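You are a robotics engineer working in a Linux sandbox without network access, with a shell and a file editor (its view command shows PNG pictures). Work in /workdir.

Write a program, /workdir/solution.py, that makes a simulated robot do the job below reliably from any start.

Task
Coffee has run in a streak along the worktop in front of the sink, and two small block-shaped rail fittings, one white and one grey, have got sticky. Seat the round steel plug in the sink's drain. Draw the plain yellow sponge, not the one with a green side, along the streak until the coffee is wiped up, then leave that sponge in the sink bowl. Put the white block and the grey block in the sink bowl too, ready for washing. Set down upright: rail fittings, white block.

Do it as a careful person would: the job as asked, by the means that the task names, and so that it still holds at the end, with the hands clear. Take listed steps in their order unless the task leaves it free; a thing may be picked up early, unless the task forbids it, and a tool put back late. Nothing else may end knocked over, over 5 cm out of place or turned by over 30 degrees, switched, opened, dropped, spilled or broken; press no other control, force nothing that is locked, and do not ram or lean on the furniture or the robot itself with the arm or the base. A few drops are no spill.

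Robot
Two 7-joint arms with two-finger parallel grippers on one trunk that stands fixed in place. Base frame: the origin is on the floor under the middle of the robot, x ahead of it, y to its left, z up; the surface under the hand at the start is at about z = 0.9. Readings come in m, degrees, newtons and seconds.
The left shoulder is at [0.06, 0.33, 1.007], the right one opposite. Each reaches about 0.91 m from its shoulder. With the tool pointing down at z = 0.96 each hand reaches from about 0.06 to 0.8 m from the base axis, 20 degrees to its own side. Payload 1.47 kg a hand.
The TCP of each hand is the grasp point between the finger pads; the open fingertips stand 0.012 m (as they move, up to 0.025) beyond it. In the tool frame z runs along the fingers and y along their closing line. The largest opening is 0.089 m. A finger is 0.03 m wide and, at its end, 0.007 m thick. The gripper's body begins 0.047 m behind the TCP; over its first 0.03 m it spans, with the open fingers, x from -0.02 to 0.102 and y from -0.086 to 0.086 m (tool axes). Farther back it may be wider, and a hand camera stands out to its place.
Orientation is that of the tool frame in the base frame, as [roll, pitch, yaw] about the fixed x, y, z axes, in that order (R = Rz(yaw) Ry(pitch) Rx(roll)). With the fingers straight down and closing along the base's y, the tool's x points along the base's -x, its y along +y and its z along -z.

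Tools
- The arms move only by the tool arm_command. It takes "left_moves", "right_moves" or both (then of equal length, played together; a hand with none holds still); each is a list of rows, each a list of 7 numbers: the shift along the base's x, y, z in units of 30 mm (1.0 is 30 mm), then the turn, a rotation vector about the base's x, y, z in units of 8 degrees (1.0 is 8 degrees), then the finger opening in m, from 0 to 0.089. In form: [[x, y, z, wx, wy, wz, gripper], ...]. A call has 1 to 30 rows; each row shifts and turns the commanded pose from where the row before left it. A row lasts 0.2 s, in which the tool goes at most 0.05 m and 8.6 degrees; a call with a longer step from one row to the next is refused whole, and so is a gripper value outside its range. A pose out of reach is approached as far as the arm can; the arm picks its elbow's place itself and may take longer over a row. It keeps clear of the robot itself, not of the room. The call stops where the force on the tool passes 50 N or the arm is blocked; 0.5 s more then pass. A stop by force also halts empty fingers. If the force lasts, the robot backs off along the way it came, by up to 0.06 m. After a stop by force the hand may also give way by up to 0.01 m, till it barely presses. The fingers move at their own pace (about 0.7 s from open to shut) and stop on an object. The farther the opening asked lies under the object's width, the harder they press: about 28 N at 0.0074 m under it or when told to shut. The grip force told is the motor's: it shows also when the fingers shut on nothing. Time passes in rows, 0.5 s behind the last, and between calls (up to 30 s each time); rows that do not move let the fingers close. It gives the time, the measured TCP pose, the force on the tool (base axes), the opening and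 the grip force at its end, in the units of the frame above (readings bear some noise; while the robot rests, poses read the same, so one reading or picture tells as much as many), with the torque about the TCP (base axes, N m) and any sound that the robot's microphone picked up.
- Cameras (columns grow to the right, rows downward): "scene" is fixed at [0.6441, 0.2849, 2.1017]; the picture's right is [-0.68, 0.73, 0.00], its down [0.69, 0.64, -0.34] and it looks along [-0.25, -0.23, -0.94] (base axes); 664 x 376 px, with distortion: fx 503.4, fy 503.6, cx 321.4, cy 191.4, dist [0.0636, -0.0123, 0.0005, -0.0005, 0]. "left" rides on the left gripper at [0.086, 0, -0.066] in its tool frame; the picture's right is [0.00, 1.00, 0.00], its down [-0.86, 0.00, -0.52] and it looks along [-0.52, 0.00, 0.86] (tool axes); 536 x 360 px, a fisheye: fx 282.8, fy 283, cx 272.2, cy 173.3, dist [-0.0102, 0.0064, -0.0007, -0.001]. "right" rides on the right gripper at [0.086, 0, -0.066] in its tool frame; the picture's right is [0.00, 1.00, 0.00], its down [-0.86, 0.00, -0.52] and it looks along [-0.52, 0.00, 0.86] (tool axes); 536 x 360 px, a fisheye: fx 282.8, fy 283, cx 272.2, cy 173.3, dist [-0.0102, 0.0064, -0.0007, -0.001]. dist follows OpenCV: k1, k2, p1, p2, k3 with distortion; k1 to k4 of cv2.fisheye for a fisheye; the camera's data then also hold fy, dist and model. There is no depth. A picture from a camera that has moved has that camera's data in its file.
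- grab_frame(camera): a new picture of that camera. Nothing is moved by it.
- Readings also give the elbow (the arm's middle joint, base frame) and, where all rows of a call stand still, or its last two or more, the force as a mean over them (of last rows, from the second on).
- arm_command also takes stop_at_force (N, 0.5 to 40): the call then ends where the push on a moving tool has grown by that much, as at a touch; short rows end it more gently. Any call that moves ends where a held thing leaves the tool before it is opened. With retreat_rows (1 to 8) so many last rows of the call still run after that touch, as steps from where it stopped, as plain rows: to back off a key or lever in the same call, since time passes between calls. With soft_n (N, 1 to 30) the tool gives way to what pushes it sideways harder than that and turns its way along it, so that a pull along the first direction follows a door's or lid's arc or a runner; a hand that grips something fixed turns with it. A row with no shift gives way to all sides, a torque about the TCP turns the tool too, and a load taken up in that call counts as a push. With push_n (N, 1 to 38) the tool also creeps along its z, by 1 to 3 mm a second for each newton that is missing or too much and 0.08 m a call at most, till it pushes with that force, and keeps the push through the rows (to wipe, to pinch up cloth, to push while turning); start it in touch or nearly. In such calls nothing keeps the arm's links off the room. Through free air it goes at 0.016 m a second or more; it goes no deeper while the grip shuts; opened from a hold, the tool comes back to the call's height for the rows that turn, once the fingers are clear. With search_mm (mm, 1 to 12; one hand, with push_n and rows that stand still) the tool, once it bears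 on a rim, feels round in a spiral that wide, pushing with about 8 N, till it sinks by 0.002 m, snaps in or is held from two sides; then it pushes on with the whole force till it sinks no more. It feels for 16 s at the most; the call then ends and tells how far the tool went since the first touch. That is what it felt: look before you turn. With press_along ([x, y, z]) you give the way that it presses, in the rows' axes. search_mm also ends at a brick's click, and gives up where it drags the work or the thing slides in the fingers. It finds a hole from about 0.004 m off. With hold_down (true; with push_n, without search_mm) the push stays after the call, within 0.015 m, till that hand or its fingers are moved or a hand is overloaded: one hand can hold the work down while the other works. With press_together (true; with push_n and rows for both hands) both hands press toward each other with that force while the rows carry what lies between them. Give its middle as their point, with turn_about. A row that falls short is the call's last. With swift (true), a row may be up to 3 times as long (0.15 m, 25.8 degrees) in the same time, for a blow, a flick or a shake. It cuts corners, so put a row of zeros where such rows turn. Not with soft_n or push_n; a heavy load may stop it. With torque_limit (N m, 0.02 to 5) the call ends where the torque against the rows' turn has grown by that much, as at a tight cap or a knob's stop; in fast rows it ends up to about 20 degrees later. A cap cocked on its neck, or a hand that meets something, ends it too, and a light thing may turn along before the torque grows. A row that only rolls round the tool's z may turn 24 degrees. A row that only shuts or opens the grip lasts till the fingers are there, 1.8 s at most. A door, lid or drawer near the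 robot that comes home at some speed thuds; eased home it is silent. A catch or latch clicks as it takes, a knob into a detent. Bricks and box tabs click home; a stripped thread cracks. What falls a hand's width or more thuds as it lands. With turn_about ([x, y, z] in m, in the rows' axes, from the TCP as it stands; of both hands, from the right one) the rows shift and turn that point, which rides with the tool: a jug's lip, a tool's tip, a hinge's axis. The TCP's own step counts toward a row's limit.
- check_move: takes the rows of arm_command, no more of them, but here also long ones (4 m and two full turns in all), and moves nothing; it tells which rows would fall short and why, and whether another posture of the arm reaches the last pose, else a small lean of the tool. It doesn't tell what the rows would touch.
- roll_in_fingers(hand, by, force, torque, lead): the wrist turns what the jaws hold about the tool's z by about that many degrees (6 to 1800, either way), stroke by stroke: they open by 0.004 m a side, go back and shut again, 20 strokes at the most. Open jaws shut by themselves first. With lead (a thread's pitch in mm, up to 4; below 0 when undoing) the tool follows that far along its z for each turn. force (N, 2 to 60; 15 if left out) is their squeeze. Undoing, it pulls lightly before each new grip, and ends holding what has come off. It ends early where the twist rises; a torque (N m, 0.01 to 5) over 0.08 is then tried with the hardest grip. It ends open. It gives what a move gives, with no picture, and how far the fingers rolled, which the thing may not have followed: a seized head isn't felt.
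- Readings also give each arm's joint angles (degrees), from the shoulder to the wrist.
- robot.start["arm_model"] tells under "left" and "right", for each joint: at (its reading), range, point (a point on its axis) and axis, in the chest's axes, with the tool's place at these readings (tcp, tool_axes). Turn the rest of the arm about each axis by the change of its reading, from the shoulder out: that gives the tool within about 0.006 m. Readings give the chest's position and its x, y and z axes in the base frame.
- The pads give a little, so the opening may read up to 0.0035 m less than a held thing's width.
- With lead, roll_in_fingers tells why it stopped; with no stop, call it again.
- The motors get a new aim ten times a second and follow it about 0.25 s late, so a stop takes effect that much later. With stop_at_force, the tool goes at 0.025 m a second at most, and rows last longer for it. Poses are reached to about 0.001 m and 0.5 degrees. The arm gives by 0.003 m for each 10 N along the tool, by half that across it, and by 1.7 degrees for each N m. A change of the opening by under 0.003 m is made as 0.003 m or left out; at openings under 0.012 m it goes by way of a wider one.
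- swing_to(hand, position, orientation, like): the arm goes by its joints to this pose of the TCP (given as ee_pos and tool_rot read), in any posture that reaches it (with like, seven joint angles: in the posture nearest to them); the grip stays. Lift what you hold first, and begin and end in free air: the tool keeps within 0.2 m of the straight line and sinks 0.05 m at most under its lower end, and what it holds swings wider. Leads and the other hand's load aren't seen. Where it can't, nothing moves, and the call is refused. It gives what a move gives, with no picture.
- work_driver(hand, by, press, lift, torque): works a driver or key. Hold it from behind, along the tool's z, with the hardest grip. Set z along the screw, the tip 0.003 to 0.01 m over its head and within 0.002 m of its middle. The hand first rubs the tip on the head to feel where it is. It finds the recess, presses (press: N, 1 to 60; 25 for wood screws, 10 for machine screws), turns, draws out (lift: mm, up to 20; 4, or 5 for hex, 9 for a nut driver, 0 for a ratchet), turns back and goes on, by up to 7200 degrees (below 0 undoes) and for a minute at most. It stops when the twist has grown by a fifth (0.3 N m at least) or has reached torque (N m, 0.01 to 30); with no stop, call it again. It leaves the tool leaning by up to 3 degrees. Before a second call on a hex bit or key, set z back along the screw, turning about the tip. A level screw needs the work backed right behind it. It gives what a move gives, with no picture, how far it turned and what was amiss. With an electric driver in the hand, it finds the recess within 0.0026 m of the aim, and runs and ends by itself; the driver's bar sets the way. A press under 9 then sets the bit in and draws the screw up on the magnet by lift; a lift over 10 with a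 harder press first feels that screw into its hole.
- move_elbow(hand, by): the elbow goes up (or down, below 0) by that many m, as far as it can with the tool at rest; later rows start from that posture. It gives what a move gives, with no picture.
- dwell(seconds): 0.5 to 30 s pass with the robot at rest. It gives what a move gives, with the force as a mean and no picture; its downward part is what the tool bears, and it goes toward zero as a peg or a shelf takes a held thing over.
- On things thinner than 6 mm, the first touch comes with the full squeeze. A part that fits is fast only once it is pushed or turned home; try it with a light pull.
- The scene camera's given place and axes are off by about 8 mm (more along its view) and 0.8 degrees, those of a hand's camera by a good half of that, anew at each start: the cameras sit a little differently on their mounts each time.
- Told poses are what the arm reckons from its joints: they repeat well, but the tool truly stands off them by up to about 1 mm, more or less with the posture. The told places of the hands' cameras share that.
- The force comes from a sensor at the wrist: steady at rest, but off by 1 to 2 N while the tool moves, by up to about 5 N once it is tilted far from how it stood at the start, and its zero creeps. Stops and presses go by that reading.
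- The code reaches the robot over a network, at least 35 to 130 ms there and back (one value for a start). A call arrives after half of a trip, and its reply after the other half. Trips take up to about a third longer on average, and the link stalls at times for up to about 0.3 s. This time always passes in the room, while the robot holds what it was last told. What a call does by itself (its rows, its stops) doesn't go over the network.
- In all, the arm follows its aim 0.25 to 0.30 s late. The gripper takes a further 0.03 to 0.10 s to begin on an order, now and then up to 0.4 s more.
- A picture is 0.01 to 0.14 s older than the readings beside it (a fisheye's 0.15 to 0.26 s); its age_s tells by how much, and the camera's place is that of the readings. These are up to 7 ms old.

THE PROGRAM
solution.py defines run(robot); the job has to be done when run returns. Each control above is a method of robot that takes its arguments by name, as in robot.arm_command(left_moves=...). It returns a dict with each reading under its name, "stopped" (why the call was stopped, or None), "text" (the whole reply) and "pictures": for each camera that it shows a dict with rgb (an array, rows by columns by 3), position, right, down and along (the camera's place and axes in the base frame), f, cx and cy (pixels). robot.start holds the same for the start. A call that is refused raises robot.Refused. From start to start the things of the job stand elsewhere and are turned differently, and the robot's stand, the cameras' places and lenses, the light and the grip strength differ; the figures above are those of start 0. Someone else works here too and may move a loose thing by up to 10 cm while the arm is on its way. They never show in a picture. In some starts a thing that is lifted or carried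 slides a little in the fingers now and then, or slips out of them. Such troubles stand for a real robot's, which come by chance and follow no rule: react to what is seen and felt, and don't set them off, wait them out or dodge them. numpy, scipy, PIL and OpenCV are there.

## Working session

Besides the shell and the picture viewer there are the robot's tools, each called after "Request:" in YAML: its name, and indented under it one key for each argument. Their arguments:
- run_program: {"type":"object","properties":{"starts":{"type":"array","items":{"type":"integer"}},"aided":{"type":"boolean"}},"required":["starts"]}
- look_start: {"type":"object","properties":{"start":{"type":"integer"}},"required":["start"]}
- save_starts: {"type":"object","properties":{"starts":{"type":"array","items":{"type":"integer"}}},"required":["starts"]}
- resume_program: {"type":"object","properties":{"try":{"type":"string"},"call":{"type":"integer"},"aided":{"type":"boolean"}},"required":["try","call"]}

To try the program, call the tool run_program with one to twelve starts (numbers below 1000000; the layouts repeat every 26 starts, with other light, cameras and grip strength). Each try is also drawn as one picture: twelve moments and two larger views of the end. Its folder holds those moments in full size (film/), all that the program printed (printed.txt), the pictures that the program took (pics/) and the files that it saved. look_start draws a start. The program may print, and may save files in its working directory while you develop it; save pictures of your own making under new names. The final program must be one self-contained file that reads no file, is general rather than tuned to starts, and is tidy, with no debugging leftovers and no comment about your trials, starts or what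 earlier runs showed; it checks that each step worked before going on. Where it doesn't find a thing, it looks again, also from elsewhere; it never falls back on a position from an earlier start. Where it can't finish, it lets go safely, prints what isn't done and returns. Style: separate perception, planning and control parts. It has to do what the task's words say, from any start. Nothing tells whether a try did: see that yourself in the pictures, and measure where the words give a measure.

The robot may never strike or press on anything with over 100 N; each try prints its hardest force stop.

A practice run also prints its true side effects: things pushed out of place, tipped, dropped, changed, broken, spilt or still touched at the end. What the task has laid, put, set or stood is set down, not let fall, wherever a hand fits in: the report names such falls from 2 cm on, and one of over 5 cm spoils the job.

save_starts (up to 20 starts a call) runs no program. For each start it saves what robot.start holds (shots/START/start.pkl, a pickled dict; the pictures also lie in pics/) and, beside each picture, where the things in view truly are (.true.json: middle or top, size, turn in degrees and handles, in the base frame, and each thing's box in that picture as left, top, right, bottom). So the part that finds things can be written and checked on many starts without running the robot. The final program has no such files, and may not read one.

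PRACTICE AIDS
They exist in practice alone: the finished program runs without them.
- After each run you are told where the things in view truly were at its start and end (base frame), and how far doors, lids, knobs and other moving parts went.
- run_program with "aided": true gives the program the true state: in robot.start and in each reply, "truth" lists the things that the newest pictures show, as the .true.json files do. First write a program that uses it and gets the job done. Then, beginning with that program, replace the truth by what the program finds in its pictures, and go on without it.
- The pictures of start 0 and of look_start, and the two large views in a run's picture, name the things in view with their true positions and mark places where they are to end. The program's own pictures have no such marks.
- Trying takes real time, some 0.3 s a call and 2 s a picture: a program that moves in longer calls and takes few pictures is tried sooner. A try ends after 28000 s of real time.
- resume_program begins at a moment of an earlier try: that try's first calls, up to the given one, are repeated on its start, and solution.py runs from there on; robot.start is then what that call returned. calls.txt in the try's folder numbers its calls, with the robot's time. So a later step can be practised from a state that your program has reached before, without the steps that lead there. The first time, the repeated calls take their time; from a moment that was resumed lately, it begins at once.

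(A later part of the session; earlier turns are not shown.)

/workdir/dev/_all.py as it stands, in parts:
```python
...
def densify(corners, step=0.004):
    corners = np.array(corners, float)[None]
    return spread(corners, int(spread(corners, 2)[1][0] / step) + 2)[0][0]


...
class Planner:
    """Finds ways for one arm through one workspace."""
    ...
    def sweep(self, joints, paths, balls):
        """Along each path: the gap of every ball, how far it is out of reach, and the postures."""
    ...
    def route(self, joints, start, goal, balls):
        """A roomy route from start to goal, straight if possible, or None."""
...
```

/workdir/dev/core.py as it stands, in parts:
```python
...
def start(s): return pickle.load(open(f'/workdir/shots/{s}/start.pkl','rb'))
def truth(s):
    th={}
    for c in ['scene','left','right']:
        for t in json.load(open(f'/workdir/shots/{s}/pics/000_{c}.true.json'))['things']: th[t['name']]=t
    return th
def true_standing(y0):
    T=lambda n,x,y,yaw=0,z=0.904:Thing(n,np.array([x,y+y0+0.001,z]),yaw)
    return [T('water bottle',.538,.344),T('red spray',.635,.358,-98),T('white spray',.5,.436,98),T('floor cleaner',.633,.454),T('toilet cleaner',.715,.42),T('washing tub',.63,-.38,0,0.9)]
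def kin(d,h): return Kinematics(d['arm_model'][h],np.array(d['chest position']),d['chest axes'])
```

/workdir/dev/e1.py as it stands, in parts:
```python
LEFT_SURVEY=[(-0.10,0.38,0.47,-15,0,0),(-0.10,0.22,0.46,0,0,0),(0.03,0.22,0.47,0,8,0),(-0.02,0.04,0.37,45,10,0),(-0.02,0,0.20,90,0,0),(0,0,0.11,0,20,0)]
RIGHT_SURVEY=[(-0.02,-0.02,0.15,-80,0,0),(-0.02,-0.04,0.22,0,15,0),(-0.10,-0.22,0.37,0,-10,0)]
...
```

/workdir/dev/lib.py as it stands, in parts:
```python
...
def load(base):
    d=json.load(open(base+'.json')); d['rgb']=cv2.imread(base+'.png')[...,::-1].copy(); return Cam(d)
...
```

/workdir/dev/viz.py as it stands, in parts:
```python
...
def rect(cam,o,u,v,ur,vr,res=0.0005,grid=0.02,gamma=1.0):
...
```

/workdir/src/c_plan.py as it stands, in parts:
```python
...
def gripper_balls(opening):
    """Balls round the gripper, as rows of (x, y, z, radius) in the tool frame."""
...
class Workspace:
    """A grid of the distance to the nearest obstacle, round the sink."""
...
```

```bash
cd /workdir; cat dev/core.py dev/t.py dev/lib.py dev/cal.py dev/viz.py dev/mont.py; ls runs/006_start0 runs/006_start0/pics; cat runs/006_start0/printed.txt | tail -20; cat shots/0/pics/000_scene.true.json | head -c 3000
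```

```text
import sys,glob; sys.path.insert(0,'/workdir/dev')
exec(compile(''.join(open(f).read() for f in sorted(glob.glob('/workdir/src/*.py'))),'/workdir/dev/_all.py','exec'))
open('/workdir/dev/_all.py','w').write(''.join(open(f).read() for f in sorted(glob.glob('/workdir/src/*.py'))))
import pickle,json
def start(s): return pickle.load(open(f'/workdir/shots/{s}/start.pkl','rb'))
def truth(s):
    th={}
    for c in ['scene','left','right']:
        for t in json.load(open(f'/workdir/shots/{s}/pics/000_{c}.true.json'))['things']: th[t['name']]=t
    return th
def true_standing(y0):
    T=lambda n,x,y,yaw=0,z=0.904:Thing(n,np.array([x,y+y0+0.001,z]),yaw)
    return [T('water bottle',.538,.344),T('red spray',.635,.358,-98),T('white spray',.5,.436,98),T('floor cleaner',.633,.454),T('toilet cleaner',.715,.42),T('washing tub',.63,-.38,0,0.9)]
def kin(d,h): return Kinematics(d['arm_model'][h],np.array(d['chest position']),d['chest axes'])
from core import *
import time
for s in map(int,sys.argv[1:]):
    th=truth(s);d=start(s);dr=np.array(th['sink drain']['top']);W=Workspace(dr,true_standing(dr[1]));K=kin(d,'left')
    mk=lambda n:Thing(n,np.array(th[n]['centre'][:2]+[.904]),th[n]['yaw'],tuple(th[n]['size']))
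    plug=Thing('plug',dr,0,(.068,.068,.017));taken=[plug,Thing('sp',dr+[0,-0.095,0],0,SPONGE_SIZE)]
    q=K.rest;p=np.r_[K.tcp,0,0,0];P=Planner(K,W)
    home=np.r_[dr[0]-.09,dr[1]+.12,1.12,0,0,0];q=P.route(q,p,home,gripper_balls(.089)).joints;p=home
    todo=[mk('rail bracket'),mk('rail end block')]
    for i,b in enumerate(todo):
        t0=time.time();S=W.with_things(taken+todo[i+1:]);P=Planner(K,S);P2=Planner(K,S.with_things([b]))
        G=P.ranked(q,p,block_grasps(S,b,False))
        if not G or G[0].cost>2: G=sorted(G+P.ranked(q,p,block_grasps(S,b,True)),key=lambda g:g.cost)
        t1=time.time();ok=False
        for n,g in enumerate(G[:8]):
            r1=P2.route(q,p,g.entry,gripper_balls(g.opening))
            if not r1: print('   no route',np.round(g.pose[3:]));continue
            r2=P.check(r1.joints,[g.entry,g.pose],gripper_balls(g.opening))
            if not r2: print('   no entry');continue
            L=np.vstack([gripper_balls(g.width),load_balls(b,g.pose)])
            r3=P.check(r2.joints,[g.pose,g.pose+[0,0,.008,0,0,0],g.entry],L)
            if not r3: print('   no exit');continue
            PL=P.ranked(r3.joints,g.entry,bowl_places(S,g,b,taken))
            for pl in PL[:3]:
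                r4=P.route(r3.joints,g.entry,pl.pose+[0,0,.03,0,0,0],L)
                if r4: ok=True;break
            else: print('   no place',len(PL))
            if ok: break
        if not ok: print(s,b.name,'FAIL',len(G));continue
        print(s,b.name[5:8],n,'cost %.1f'%g.cost,np.round(g.pose[3:]),'skew %.0f op %.3f'%(wrap(g.pose[3]-b.yaw,90),g.opening),'clr',[int(r.clearance.min()*1000) for r in(r1,r2)],int(r3.clearance[4:].min()*1000),int(r4.clearance.min()*1000),'place',np.round(pl.pose[:2]-dr[:2],2),round(pl.pose[3]),'%.1f'%pl.cost,'t %.1f %.1f'%(t1-t0,time.time()-t1),flush=True)
        tn=pl.pose[3]-g.pose[3];taken.append(Thing('',pl.pose[:3]+turn_z(tn)@(b.foot-g.pose[:3]),b.yaw+tn,b.size))
import numpy as np, cv2, json
from scipy.spatial.transform import Rotation as Rot
DOWN=np.diag([-1.,1.,-1.])
def rz(d): return Rot.from_euler('z',d,degrees=True).as_matrix()
def ry(d): return Rot.from_euler('y',d,degrees=True).as_matrix()
def rx(d): return Rot.from_euler('x',d,degrees=True).as_matrix()
def tool(yaw=0,tilt=0,roll=0): return rz(yaw)@ry(-tilt)@DOWN@rz(roll)
class Cam:
    def __init__(s,d):
        s.p=np.array(d['position'],float); R=np.array([d['right'],d['down'],d['along']],float).T
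        u,_,v=np.linalg.svd(R); s.R=u@v
        s.f=np.array([d['f'],d.get('fy',d['f'])]); s.c=np.array([d['cx'],d['cy']]); s.k=np.array(d['dist'],float); s.fish=d['model']=='fisheye'
        s.rgb=d.get('rgb')
    def proj(s,P):
        q=(np.asarray(P,float)-s.p)@s.R
        if s.fish:
            r=np.hypot(q[...,0],q[...,1])+1e-12; t=np.arctan2(r,q[...,2]); t2=t*t
            d=t*(1+t2*(s.k[0]+t2*(s.k[1]+t2*(s.k[2]+t2*s.k[3]))))
            return q[...,:2]*(d/r)[...,None]*s.f+s.c
        x=q[...,0]/q[...,2];y=q[...,1]/q[...,2];r2=x*x+y*y;k=s.k
        g=1+r2*(k[0]+r2*(k[1]+r2*k[4]))
        return np.stack([x*g+2*k[2]*x*y+k[3]*(r2+2*x*x),y*g+k[2]*(r2+2*y*y)+2*k[3]*x*y],-1)*s.f+s.c
    def ray(s,uv):
        m=(np.asarray(uv,float)-s.c)/s.f
        if s.fish:
            d=np.hypot(m[...,0],m[...,1])+1e-12;t=d.copy()
            for _ in range(8):
                t2=t*t;t=d/(1+t2*(s.k[0]+t2*(s.k[1]+t2*(s.k[2]+t2*s.k[3]))))
            q=np.concatenate([m*(np.sin(t)/d)[...,None],np.cos(t)[...,None]],-1)
        else:
            x=m.copy()
            for _ in range(8):
                r2=(x*x).sum(-1,keepdims=True);x=m/(1+r2*(s.k[0]+r2*s.k[1]))
            q=np.concatenate([x,np.ones_like(x[...,:1])],-1);q/=np.linalg.norm(q,axis=-1,keepdims=True)
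        return q@s.R.T
    def onz(s,uv,z):
        r=s.ray(uv);return s.p+r*((z-s.p[2])/r[...,2])[...,None]
def load(base):
    d=json.load(open(base+'.json')); d['rgb']=cv2.imread(base+'.png')[...,::-1].copy(); return Cam(d)
def tri(cams,uvs):
    A=np.zeros((3,3));b=np.zeros(3)
    for c,u in zip(cams,uvs):
        r=c.ray(u);M=np.eye(3)-np.outer(r,r);A+=M;b+=M@c.p
    P=np.linalg.solve(A,b);return P,[np.linalg.norm(c.proj(P)-u) for c,u in zip(cams,uvs)]
class Bot:
    def __init__(s,robot): s.r=robot;s.last=robot.start;s.op={h:robot.start[h+'_opening'] for h in('left','right')}
    def pose(s,h): return np.array(s.last[h+'_ee_pos']),Rot.from_euler('xyz',s.last[h+'_tool_rot'],degrees=True).as_matrix()
    def move(s,h,p=None,R=None,op=None,step=0.04,**kw):
        p0,R0=s.pose(h); p=p0 if p is None else np.array(p,float); R=R0 if R is None else R
        if op is not None: s.op[h]=op
        w=Rot.from_matrix(R@R0.T).as_rotvec(degrees=True);d=p-p0
        n=int(max(1,np.ceil(np.linalg.norm(d)/step),np.ceil(np.linalg.norm(w)/8)))
        row=list(map(float,list(d/n/0.03)+list(w/n/8)+[s.op[h]]))
        while n>0:
            s.last=s.r.arm_command(**{h+'_moves':[row]*min(n,30)},**kw);n-=30
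            if s.last['stopped']: break
        p1,R1=s.pose(h)
        print(h,'->',np.round(p,4),'at',p1,'rot err %.1f'%np.degrees(Rot.from_matrix(R@R1.T).magnitude()),'J',s.last[h+'_joint angles'],'F',s.last[h+'_force'],'op',s.last[h+'_opening'],s.last[h+'_finger_force'],s.last['stopped'],list(s.last.get('pictures',{})))
        return s.last
    def grab(s,c): return s.r.grab_frame(camera=c)
from viz import *
from scipy.optimize import least_squares
from scipy.ndimage import map_coordinates, gaussian_filter
import copy,glob
def gray(c): return cv2.cvtColor(c.rgb,cv2.COLOR_RGB2GRAY).astype(np.float32)
def samp(g,uv): return map_coordinates(g,[uv[...,1],uv[...,0]],order=3,mode='nearest')
def corr(c,m):
    c2=copy.copy(c); c2.p=c.p+c.R@m[:3]; c2.R=c.R@Rot.from_rotvec(m[3:6]).as_matrix(); return c2
def drain_fit(c,P):
    g=gray(c);P=np.array(P,float)
    a=np.linspace(0,2*np.pi,72,endpoint=False);dirs=np.stack([np.cos(a),np.sin(a),0*a],1)
    # coarse
    best=None
    off=np.arange(-0.014,0.0141,0.001);O=np.stack(np.meshgrid(off,off,[0]),-1).reshape(-1,3)
    def ring(r): return samp(g,c.proj(P+O[:,None]+dirs*r)).mean(1)
    sc=ring(0.032)+ring(0.038)-2*ring(0.035)+ring(0.032)-ring(0.0275)+ring(0.032)-ring(0.0225)
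    P=P+O[np.argmax(sc)];r0=0.035
    for w in (0.003,0.002):
        rs=r0+np.arange(-w,w+1e-6,0.0001)
        f=lambda d:samp(g,c.proj(P+dirs[:,None]*(rs+d)[None,:,None]))
        v=np.minimum(f(-0.002),f(0.002))-f(0)
        r=rs[np.argmax(v,1)]
        s=least_squares(lambda x:(x[0]*dirs[:,0]+x[1]*dirs[:,1]+x[2]-r)*1000,[0,0,r0],loss='soft_l1',f_scale=0.3)
        P=P+[s.x[0],s.x[1],0];r0=s.x[2]
    return P,r0,np.median(abs(s.fun))
if __name__=='__main__':
    D='runs/004_start25/pics/';T=np.array([0.485,-0.001,0.754])
    obs=[]
    for f in sorted(glob.glob(D+'*left.png')):
        c=load(f[:-4]);uv=c.proj(T)
        if not(30<uv[0]<500 and 30<uv[1]<330): continue
        P,r,e=drain_fit(c,T);print(f[-12:],np.round((P-T)*1000,1),round(r*1000,2),round(e,2),np.round(uv),round(np.linalg.norm(c.p-T),2))
        if e<0.42: obs.append((c,c.proj(P)))
    def res(x): return np.concatenate([(corr(c,x).proj(T+x[6:])-uv)/0.4 for c,uv in obs]+[x[:3]/0.005,x[3:6]/0.008,x[6:]/0.0005])
    s=least_squares(res,np.zeros(9),loss='soft_l1',x_scale=0.001);print(np.round(s.x*1000,2),np.round(s.fun*0.4,1));print(np.round(np.sqrt(np.diag(np.linalg.inv(s.jac.T@s.jac)))*1000,2))
    np.save('dev/m004.npy',s.x[:6])
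import sys; sys.path.insert(0,'/workdir/dev')
from lib import *
def rect(cam,o,u,v,ur,vr,res=0.0005,grid=0.02,gamma=1.0):
    us=np.arange(ur[0],ur[1],res*np.sign(ur[1]-ur[0]));vs=np.arange(vr[0],vr[1],res*np.sign(vr[1]-vr[0]))
    U,V=np.meshgrid(us,vs);P=np.array(o)+U[...,None]*np.array(u,float)+V[...,None]*np.array(v,float)
    m=cam.proj(P).astype(np.float32)
    im=cv2.remap(cam.rgb[...,::-1].copy(),m[...,0],m[...,1],cv2.INTER_CUBIC)
    if gamma!=1: im=(255*(im/255.)**gamma).astype(np.uint8)
    if grid:
        ov=im.copy()
        for g in np.arange(np.ceil(min(ur)/grid),np.floor(max(ur)/grid)+1)*grid:
            i=int(np.argmin(abs(us-g)));cv2.line(ov,(i,0),(i,im.shape[0]),(0,255,0),1);cv2.putText(im,'%d'%round(g*1000),(i-10,12),0,0.35,(0,0,255),1)
        for g in np.arange(np.ceil(min(vr)/grid),np.floor(max(vr)/grid)+1)*grid:
            i=int(np.argmin(abs(vs-g)));cv2.line(ov,(0,i),(im.shape[1],i),(0,255,0),1);cv2.putText(im,'%d'%round(g*1000),(0,i+4),0,0.35,(0,0,255),1)
        im=cv2.addWeighted(im,0.8,ov,0.2,0)
    return im
import cv2,numpy as np,sys
def mont(files,cols,out,scale=1.0):
    ims=[cv2.imread(f) for f in files]
    h=max(i.shape[0] for i in ims);w=max(i.shape[1] for i in ims)
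    rows=(len(ims)+cols-1)//cols
    M=np.zeros((rows*h,cols*w,3),np.uint8)
    for k,i in enumerate(ims):
        i=i.copy(); cv2.putText(i,files[k][-34:],(5,15),0,0.45,(0,0,255),1)
        M[k//cols*h:k//cols*h+i.shape[0],k%cols*w:k%cols*w+i.shape[1]]=i
    if scale!=1: M=cv2.resize(M,None,fx=scale,fy=scale,interpolation=cv2.INTER_CUBIC if scale>1 else cv2.INTER_AREA)
    cv2.imwrite(out,M)
if __name__=='__main__':
    mont(sys.argv[4:],int(sys.argv[2]),sys.argv[1],float(sys.argv[3]))
runs/006_start0:
calls.txt
film
film.png
pics
printed.txt
solution.py

runs/006_start0/pics:
000_left.json
000_left.png
000_right.json
000_right.png
000_scene.json
000_scene.png
005_right.json
005_right.png
009_right.json
009_right.png
012_right.json
012_right.png
  joint diff 13 [  51.  -58.  -34.  116.  -31.  113. -162.]
Traceback (most recent call last):
  File "solution.py", line 726, in run
    for v in LEFT_SURVEY: go(L,D+v);L.look()
                          ~~^^^^^^^
  File "solution.py", line 702, in go
    h.follow(r);d=np.degrees(abs(h.joints-r.joints)).max()
    ~~~~~~~~^^^
  File "solution.py", line 657, in follow
    room = minimum_filter1d(route.clearance, 15, mode="nearest")[1:]
                            ^^^^^^^^^^^^^^^
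AttributeError: 'NoneType' object has no attribute 'clearance'
{"time_s": 0.0, "things": [{"name": "sink plug", "centre": [0.324, 0.158, 0.912], "size": [0.068, 0.068, 0.017], "yaw": -88.0, "tilt": 0, "foot_top_z": [0.904, 0.921], "box": [362, 221, 390, 246]}, {"name": "sink drain", "top": [0.485, -0.051, 0.754], "size": [0.024, 0.024], "yaw": -90.0}, {"name": "yellow sponge", "centre": [0.44, -0.34, 0.916], "corners": [[0.489, -0.32, 0.918], [0.4, -0.305, 0.918], [0.39, -0.36, 0.918], [0.48, -0.376, 0.918]], "top_z": 0.932, "box": [178, 115, 223, 154]}, {"name": "sink bowl", "top": [0.485, -0.051, 0.754], "size": [0.3, 0.34], "yaw": -90.0}, {"name": "rail bracket", "centre": [0.431, 0.175, 0.926], "size": [0.056, 0.04, 0.044], "yaw": -166.0, "tilt": 0, "foot_top_z": [0.904, 0.948], "box": [339, 251, 365, 281]}, {"name": "rail end block", "centre": [0.599, 0.169, 0.927], "size": [0.048, 0.04, 0.046], "yaw": 54.0, "tilt": 0, "foot_top_z": [0.904, 0.95], "box": [289, 307, 310, 334]}, {"name": "lid", "centre": [0.538, 0.294, 1.153], "size": [0.033, 0.033, 0.016], "yaw": -76.0, "tilt": 0, "foot_top_z": [1.145, 1.161], "box": [358, 321, 377, 342]}, {"name": "ironing water bottle", "centre": [0.538, 0.294, 1.031], "size": [0.07, 0.07, 0.254], "yaw": -76.0, "tilt": 0, "foot_top_z": [0.904, 1.158], "box": [343, 316, 382, 357]}, {"name": "nail brush", "centre": [0.26, -0.34, 0.917], "size": [0.095, 0.036, 0.034], "yaw": -75.0, "tilt": 0, "foot_top_z": [0.9, 0.934]}, {"name": "white edging strip", "centre": [0.288, 0.267, 0.906], "size": [0.119, 0.01, 0.004], "yaw": -75.0, "tilt": 0, "foot_top_z": [0.904, 0.908], "box": [397, 239, 445, 266]}, {"name": "degreaser spray trigger", "centre": [0.631, 0.277, 1.099], "handles": [[0.63, 0.271, 1.089]], "moves": "turns", "axis": [0.99, -0.14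, 0.0], "pivot": [0.631, 0.282, 1.114], "now": -0.0, "shut_open": [0.0, 24.0]}, {"name": "white edging strip", "centre": [0.335, 0.308, 0.906], "size": [0.238, 0.01, 0.004], "yaw": -66.0, "tilt": 0, "foot_top_z": [0.904, 0.908], "box": [372, 260, 472, 298]}, {"name": "limescale spray trigger", "centre": [0.495, 0.422, 1.129], "handles": [[0.494, 0.428, 1.119]], "moves": "turns", "axis": [-0.99, -0.14, 0.0], "pivot": [0.496, 0.416, 1.148], "now": -0.0, "shut_open": [0.0, 24.0]}, {"name": "limescale spray", "centre": [0.5, 0.386, 1.036], "size": [0.106, 0.055, 0.264], "yaw": -82.0, "tilt": 0, "foot_top_z": [0.904, 1.168], "box": [378, 333, 451, 380]}, {"name": "sink tap lever", "centre": [0.668, 0.101, 0.992], "handles": [[0.617, 0.123, 0.997]], "moves": "turns", "axis": [0.45, 0.52, -0.72], "pivot": [0.679, 0.11, 0.978], "now": -0.0, "shut_open": [0.0, 60.0], "box": [238, 303, 284, 334]}, {"name": "white edging strip", "centre": [0.366, 0.371, 0.906], "size": [0.357, 0.01, 0.004], "yaw": -66.0, "tilt": 0, "foot_top_z": [0.904, 0.908], "box": [359, 279, 513, 338]}]}
```

View /workdir/start0/pics/000_scene.png

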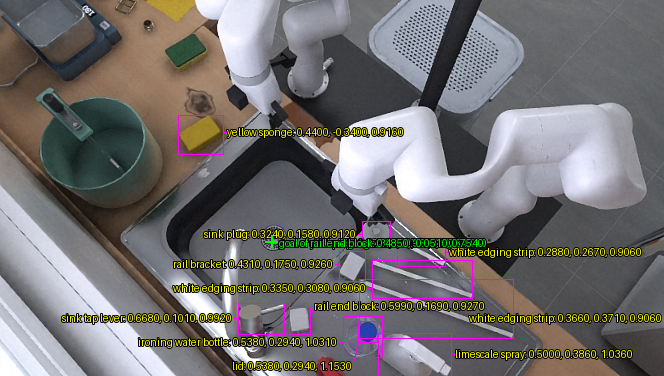

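```bash
cd /workdir; cat runs/006_start0/calls.txt | cut -c1-150; cat > dev/t2.py <<'E'
from core import *
d=start(0);dr=np.array(truth(0)['sink drain']['top']);W=Workspace(dr,true_standing(dr[1]));K=kin(d,'left');D=np.r_[dr,0,0,0]
print(np.degrees(K.limits).round())
P=Planner(K,W);q=K.rest;p=np.r_[K.tcp,0,0,0];B=gripper_balls(.089)
for g in [np.array([.3,.4,1.22,0,0,0])]+[D+v for v in [(-0.10,0.38,0.47,0,0,0),(-0.10,0.22,0.46,0,0,0),(0.03,0.22,0.47,0,8,0),(-0.02,0.04,0.37,45,10,0),(-0.02,0,0.20,90,0,0),(0,0,0.11,0,20,0)]]:
    r=P.route(q,p,g,B)
    if r is None:
        gaps,strain,post=P.sweep(q,densify([p,g])[None],B);print('none',gaps.min(),strain.max(),np.degrees(post[0,-1]).round());continue
    q,p=r.joints,g;print(g,np.degrees(q).round(),r.clearance.min().round(3))
E
OMP_NUM_THREADS=1 python3 dev/t2.py
```

```text
1 2.9 s arm_command
2 5.8 s arm_command
3 6.9 s dwell
4 7.0 s grab_frame
5 10.3 s arm_command
6 11.4 s dwell
7 11.7 s grab_frame
8 13.9 s arm_command
9 15.1 s dwell
10 15.2 s grab_frame
11 17.1 s arm_command
[[-175.  175.]
 [-116.  118.]
 [-175.  175.]
 [  -3.  181.]
 [-175.  175.]
 [ -95.  178.]
 [-175.  175.]]
[0.3  0.4  1.22 0.   0.   0.  ] [  52.  -47.  -28.  103.  -23.  118. -160.] 0.03
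[0.385 0.329 1.224 0.    0.    0.   ] [  59.  -30.  -35.   94.  -18.  110. -159.] 0.03
[0.385 0.169 1.214 0.    0.    0.   ] [  64.  -18.  -28.   91.   -9.  105. -145.] 0.03
[0.515 0.169 1.224 0.    8.    0.   ] [  59.    2.  -40.   74.   -1.   97. -161.] 0.03
[ 4.650e-01 -1.100e-02  1.124e+00  4.500e+01  1.000e+01  0.000e+00] [ 71.  13. -32.  78.  -3.  90. -95.] 0.03
[ 4.65e-01 -5.10e-02  9.54e-01  9.00e+01  0.00e+00  0.00e+00] [ 72.  20. -34.  97.  12.  67. -55.] 0.03
[ 0.485 -0.051  0.864  0.    20.     0.   ] [  69.   20.  -25.  117.  -12.   31. -124.] 0.03
```

```bash
cd /workdir; sed -i 's/(-0.10,0.38,0.47,-15,0,0)/(-0.10,0.38,0.47,5,0,0)/' dev/e1.py; cat src/*.py dev/e1.py > solution.py
```

```text
(no output)
```

Request:
run_program:
  starts: [0]
  aided: true

```text
start 0: the program ran to its end; ended at 216 s after 129 calls; force stops 0; side effects: none; picture: runs/007_start0/film.png
truly, at the start (base frame, m): sink plug middle [0.324, 0.158, 0.912], turned -88.0 degrees; sink drain top [0.485, -0.051, 0.754], turned -90.0 degrees; yellow sponge middle [0.44, -0.34, 0.916]; sink bowl top [0.485, -0.051, 0.754], turned -90.0 degrees; rail bracket middle [0.431, 0.175, 0.926], turned -166.0 degrees; rail end block middle [0.599, 0.169, 0.927], turned 54.0 degrees; lid middle [0.538, 0.294, 1.153], turned -76.0 degrees; ironing water bottle middle [0.538, 0.294, 1.031], turned -76.0 degrees; nail brush middle [0.26, -0.34, 0.917], turned -75.0 degrees; white edging strip middle [0.288, 0.267, 0.906], turned -75.0 degrees; degreaser spray trigger middle [0.631, 0.277, 1.099], turned to -0.0 degrees (shut 0.0, open 24.0); white edging strip middle [0.335, 0.308, 0.906], turned -66.0 degrees; limescale spray trigger middle [0.495, 0.422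, 1.129], turned to -0.0 degrees (shut 0.0, open 24.0); limescale spray middle [0.5, 0.386, 1.036], turned -82.0 degrees; sink tap lever middle [0.668, 0.101, 0.992], turned to -0.0 degrees (shut 0.0, open 60.0); white edging strip middle [0.366, 0.371, 0.906], turned -66.0 degrees
truly, at the end (base frame, m): sink plug middle [0.485, -0.051, 0.762], turned -88.0 degrees; sink drain top [0.485, -0.051, 0.754], turned -90.0 degrees; yellow sponge middle [0.404, -0.111, 0.77]; sink bowl top [0.485, -0.051, 0.754], turned -90.0 degrees; rail bracket middle [0.566, 0.01, 0.776], turned -151.0 degrees; rail end block middle [0.565, -0.111, 0.777], turned 55.0 degrees; lid middle [0.538, 0.294, 1.153], turned -76.0 degrees; sponge middle [0.3, -0.55, 0.916]; nail brush middle [0.26, -0.34, 0.917], turned -75.0 degrees; ironing water bottle middle [0.538, 0.294, 1.031], turned -76.0 degrees; limescale spray trigger middle [0.495, 0.422, 1.129], turned to -0.0 degrees (shut 0.0, open 24.0); degreaser spray trigger middle [0.631, 0.277, 1.099], turned to -0.0 degrees (shut 0.0, open 24.0); limescale spray middle [0.5, 0.386, 1.036], turned -82.0 degrees; white edging strip middle [0.288, 0.267, 0.906], turned -75.0 degrees; white edging strip middle [0.335, 0.308, 0.906], turned -66.0 degrees; tap aerator middle [0.31, -0.7, 0.908], turned -90.0 degrees
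truly, parts that move: degreaser spray trigger turns from 0 (shut) to 24 (open) degrees: -0 at the start, -0 to -0 on the way, -0 at the end; limescale spray trigger turns from 0 (shut) to 24 (open) degrees: -0 at the start, -0 to -0 on the way, -0 at the end; sink tap lever turns from 0 (shut) to 60 (open) degrees: -0 at the start, -0 to -0 on the way, -0 at the end; crank washer crank turns from 0 (shut) to 360 (open) degrees: 0 at the start, 0 to 0 on the way, 0 at the end; ultrasonic bath time button slides from 0 (shut) to 3 (open) mm: -0 at the start, -0 to -0 on the way, -0 at the end; ultrasonic bath lid turns from 0 (shut) to 105 (open) degrees: -0 at the start, -0 to -0 on the way, -0 at the end
urn about the tool's z of: [260.0, -210.0]
chest position: [0.0001, -0.0001, 1.0072]
chest axes: [[1.0, 0.0, 0.0], [0.0, 1.0, 0.0001], [0.0, -0.0001, 1.0]]
{'name': 'yellow sponge', 'centre': [0.294, -0.182, 1.058], 'corners': [[0.34, -0.209, 1.059], [0.34, -0.155, 1.059], [0.249, -0.153, 1.057], [0.249, -0.21, 1.057]], 'top_z': 1.083}
  STOP stopped in row 11 (right hand): the force on the tool changed by as much as was asked; the commanded pose now lies on the row's line, as far along as the tool got
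  touch dz 0.0037 [0.  0.2 1.2] 0.0415
  wiped dz -0.0013 [-0.2 -3.4  4.9] 0.042 
{'name': 'yellow sponge', 'centre': [0.295, -0.181, 1.06], 'corners': [[0.341, -0.208, 1.061], [0.341, -0.154, 1.061], [0.25, -0.152, 1.058], [0.25, -0.21, 1.059]], 'top_z': 1.085}
Grasp(pose=array([  0.405     ,  -0.111     ,   0.78731745, -54.56668599,
         0.        ,   0.        ]), entry=array([  0.405     ,  -0.111     ,   0.85231745, -54.56668599,
         0.        ,   0.        ]), opening=0.08, width=0.045, cost=np.float64(0.536694341405263))
  above 0.0412
  STOP stopped in row 10 (right hand): the force on the tool changed by as much as was asked; the commanded pose now lies on the row's line, as far along as the tool got
  touch dz 0.0030 [ 0.3 -0.2  2. ]
  put {'name': 'yellow sponge', 'centre': [0.404, -0.111, 0.77], 'corners': [[0.453, -0.132, 0.772], [0.401, -0.058, 0.772], [0.355, -0.09, 0.772], [0.407, -0.164, 0.772]], 'top_z': 0.786}
rail bracket [ 0.431  0.175  0.944 14.     0.     0.   ] 0.5
  moved [0. 0. 0.]
  closed 0.0397 [0.  0.1 1.3] 28.2
  lifted 0.0397 [0.  0.1 0.2]
  above 0.0397
  STOP stopped in row 11 (left hand): the force on the tool changed by as much as was asked; the commanded pose now lies on the row's line, as far along as the tool got
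  touch dz 0.0008 [-0.1  0.2  1. ]
  put {'name': 'rail bracket', 'centre': [0.566, 0.01, 0.776], 'size': [0.056, 0.04, 0.044], 'yaw': -151.0, 'tilt': 0, 'foot_top_z': [0.754, 0.798]}
rail end block [  0.596   0.17    0.944 144.    -20.     -5.   ] 1.8
  moved [0. 0. 0.]
  closed 0.0487 [-0.1 -0.7  0.4] 27.8
  lifted 0.0487 [ 0.1 -0.4  0.4]
  above 0.0487
  STOP stopped in row 11 (left hand): the force on the tool changed by as much as was asked; the commanded pose now lies on the row's line, as far along as the tool got
  touch dz 0.0006 [-0.3 -0.5  1.1]
  put {'name': 'rail end block', 'centre': [0.565, -0.111, 0.777], 'size': [0.048, 0.04, 0.046], 'yaw': 55.0, 'tilt': 0, 'foot_top_z': [0.754, 0.8]}
```

```bash
cd /workdir; head -c 3500 runs/007_start0/printed.txt; ls runs/007_start0/pics/*.png | xargs -n1 basename | tr '\n' ' '
```

```text
  joint diff 12 [  51.  -58.  -34.  116.  -31.  113. -162.]
sink plug [0.324 0.158 0.936 0.    0.    0.   ] 2.4
  moved [0. 0. 0.]
  closed 0.018 [-0.2  0.   0.4] 28.0
  lifted 0.018 [0.1 0.1 0.2]
  above 0.018
  STOP stopped in row 11 (left hand): the force on the tool changed by as much as was asked; the commanded pose now lies on the row's line, as far along as the tool got
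  touch dz 0.0008 [-0.5  0.   1. ]
  put {'name': 'sink plug', 'centre': [0.485, -0.051, 0.762], 'size': [0.068, 0.068, 0.017], 'yaw': -88.0, 'tilt': 0, 'foot_top_z': [0.754, 0.771]}
yellow sponge [ 0.44  -0.34   0.933 -9.567  0.     0.   ] 0.9
  moved [0. 0. 0.]
  closed 0.0415 [-0.1  0.2  3.6] 7.9
  lifted 0.0412 [ 0.2  0.  -0.3]
  STOP stopped in row 12 (right hand): the force on the tool changed by as much as was asked; the commanded pose now lies on the row's line, as far along as the tool got
  touch dz 0.0036 [-0.3 -0.4  1.4] 0.0415
  wiped dz -0.0015 [ 0.2 -3.3  5.4] 0.042 0329, -0.4172, 1.2762]
right joints allow a turn about the tool's z of: [260.0, -210.0]
chest position: [0.0001, -0.0001, 1.0072]
chest axes: [[1.0, 0.0, 0.0], [0.0, 1.0, 0.0001], [0.0, -0.0001, 1.0]]
{'name': 'yellow sponge', 'centre': [0.294, -0.182, 1.058], 'corners': [[0.34, -0.209, 1.059], [0.34, -0.155, 1.059], [0.249, -0.153, 1.057], [0.249, -0.21, 1.057]], 'top_z': 1.083}
  STOP stopped in row 11 (right hand): the force on the tool changed by as much as was asked; the commanded pose now lies on the row's line, as far along as the tool got
  touch dz 0.0037 [0.  0.2 1.2] 0.0415
  wiped dz -0.0013 [-0.2 -3.4  4.9] 0.042 
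{'name': 'yellow sponge', 'centre': [0.295, -0.181, 1.06], 'corners': [[0.341, -0.208, 1.061], [0.341, -0.154, 1.061], [0.25, -0.152, 1.058], [0.25, -0.21, 1.059]], 'top_z': 1.085}
Grasp(pose=array([  0.405     ,  -0.111     ,   0.78731745, -54.56668599,
         0.        ,   0.        ]), entry=array([  0.405     ,  -0.111     ,   0.85231745, -54.56668599,
         0.        ,   0.        ]), opening=0.08, width=0.045, cost=np.float64(0.536694341405263))
  above 0.0412
  STOP stopped in row 10 (right hand): the force on the tool changed by as much as was asked; the commanded pose now lies on the row's line, as far along as the tool got
  touch dz 0.0030 [ 0.3 -0.2  2. ]
  put {'name': 'yellow sponge', 'centre': [0.404, -0.111, 0.77], 'corners': [[0.453, -0.132, 0.772], [0.401, -0.058, 0.772], [0.355, -0.09, 0.772], [0.407, -0.164, 0.772]], 'top_z': 0.786}
rail bracket [ 0.431  0.175  0.944 14.     0.     0.   ] 0.5
  moved [0. 0. 0.]
  closed 0.0397 [0.  0.1 1.3] 28.2
  lifted 0.0397 [0.  0.1 0.2]
  above 0.0397
  STOP stopped in row 11 (left hand): the force on the tool changed by as much as was asked; the commanded pose now lies on the row's line, as far along as the tool got
  touch dz 0.0008 [-0.1  0.2  1. ]
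  put {'name': 'rail bracket', 'centre': [0.566, 0.01, 0.776], 'size': [0.056, 0.04, 0.044], 'yaw': -151.0, 'tilt': 0, 'foot_top_z': [0.754, 0.798]}
rail end block [  0.596   0.17    0.944 144.    -20.     -5.   ] 1.8
  moved [0. 0. 0.]
  closed 0.0487 [-0.1 -0.7  0.4] 27.8
  lifted 0.0487 [ 0.1 -0.4  0.4]
  above 0.0487
  STOP stopped in row 11 (left hand): the force on the tool changed by as much as was asked; the commanded pose now lies on the row's line, as far along as the tool got
  touch dz 0.0006 [-0.3 -0.5  1.1]
  put {'name': 'rail end block', 'centre': [0.565, -0.111, 0.777], 'size': [0.048, 0.04, 0.046], 'yaw': 55.0, 'tilt': 0, 'foot_top_z': [000_left.png 000_right.png 000_scene.png 005_right.png 009_right.png 012_right.png 017_left.png 021_left.png 024_left.png 028_left.png 032_left.png 036_left.png 041_left.png 048_left.png 052_left.png 058_left.png 064_right.png 072_right.png 075_right.png 085_right.png 094_right.png 098_right.png 104_right.png 109_left.png 113_left.png 120_left.png 124_left.png 129_left.png 133_left.png 138_left.png 144_left.png 148_left.png 153_left.png 157_left.png 
```

View /workdir/runs/007_start0/film.png

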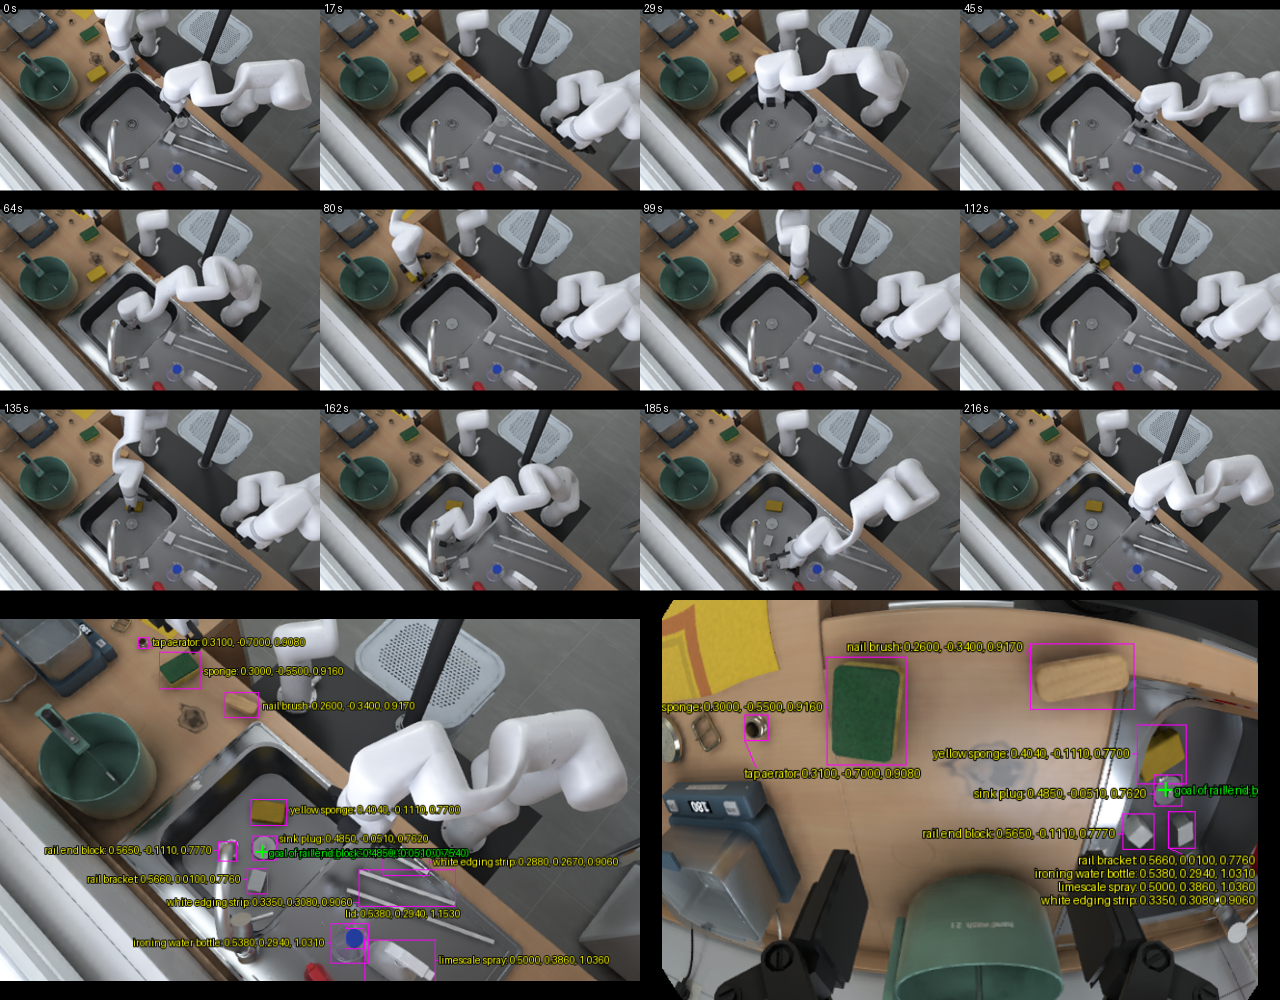

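```bash
cd /workdir; D=runs/007_start0/pics; python3 dev/mont.py dev/m1.png 2 1.3 $D/012_right.png $D/075_right.png $D/085_right.png $D/094_right.png
```

```text
(no output)
```

View /workdir/dev/m1.png

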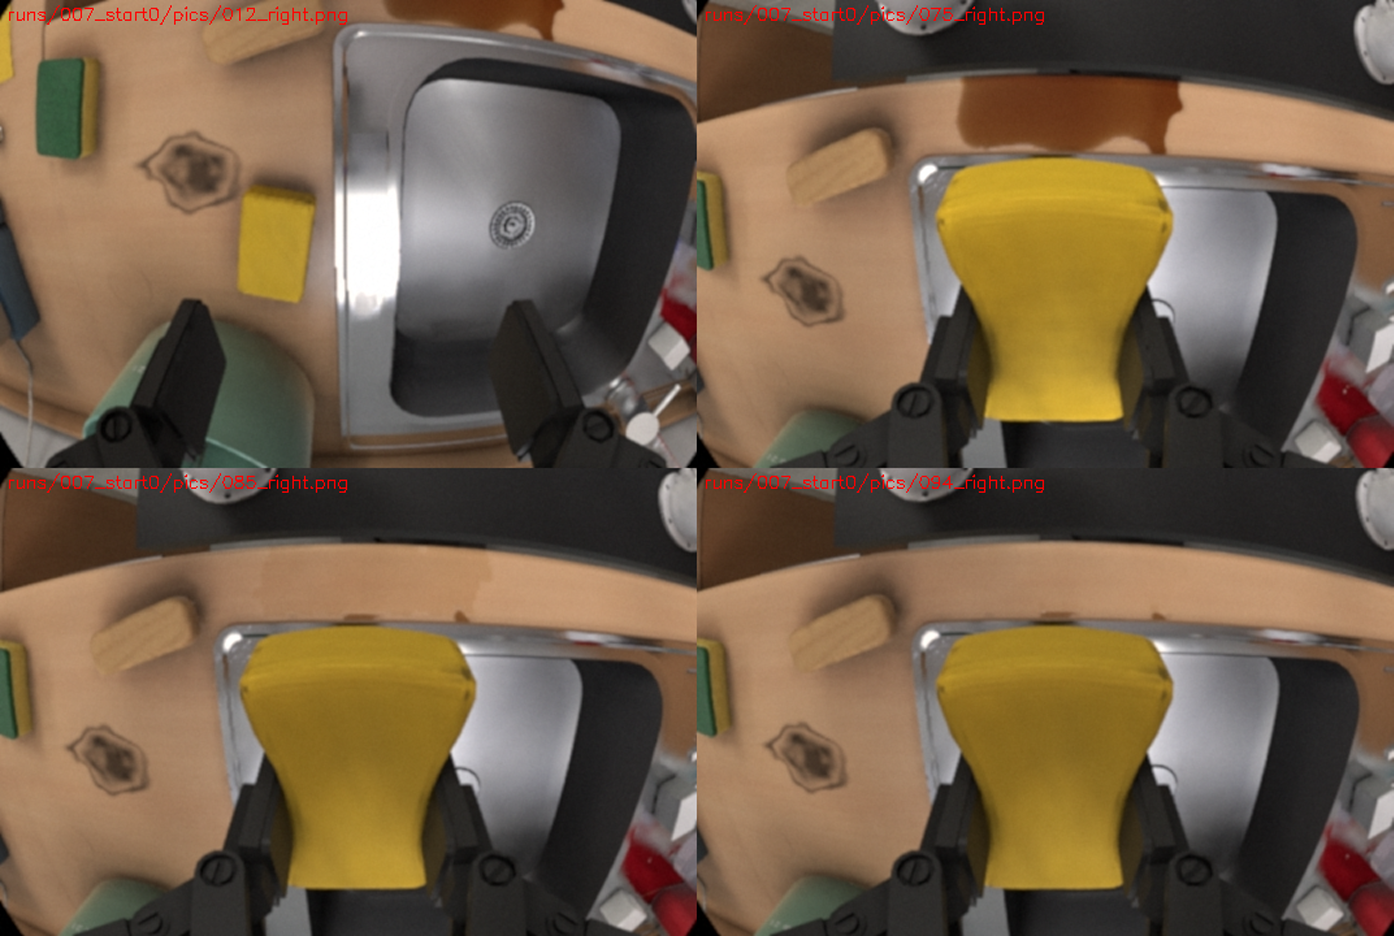

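```bash
cd /workdir; cat > dev/t3.py <<'E'
from viz import *
D='runs/007_start0/pics/'
ims=[rect(load(D+n),(0,0,0.9),(0,1,0),(1,0,0),(-0.34,0.02),(0.17,0.28),res=0.0003,grid=0.02) for n in('075_right','085_right','094_right')]
cv2.imwrite('dev/m1.png',np.vstack(ims))
E
python3 dev/t3.py; D=runs/007_start0/pics; python3 dev/mont.py dev/m2.png 3 1.0 $D/017_left.png $D/021_left.png $D/024_left.png $D/028_left.png $D/032_left.png $D/036_left.png $D/041_left.png $D/048_left.png $D/052_left.png $D/058_left.png $D/005_right.png $D/009_right.png
```

```text
(no output)
```

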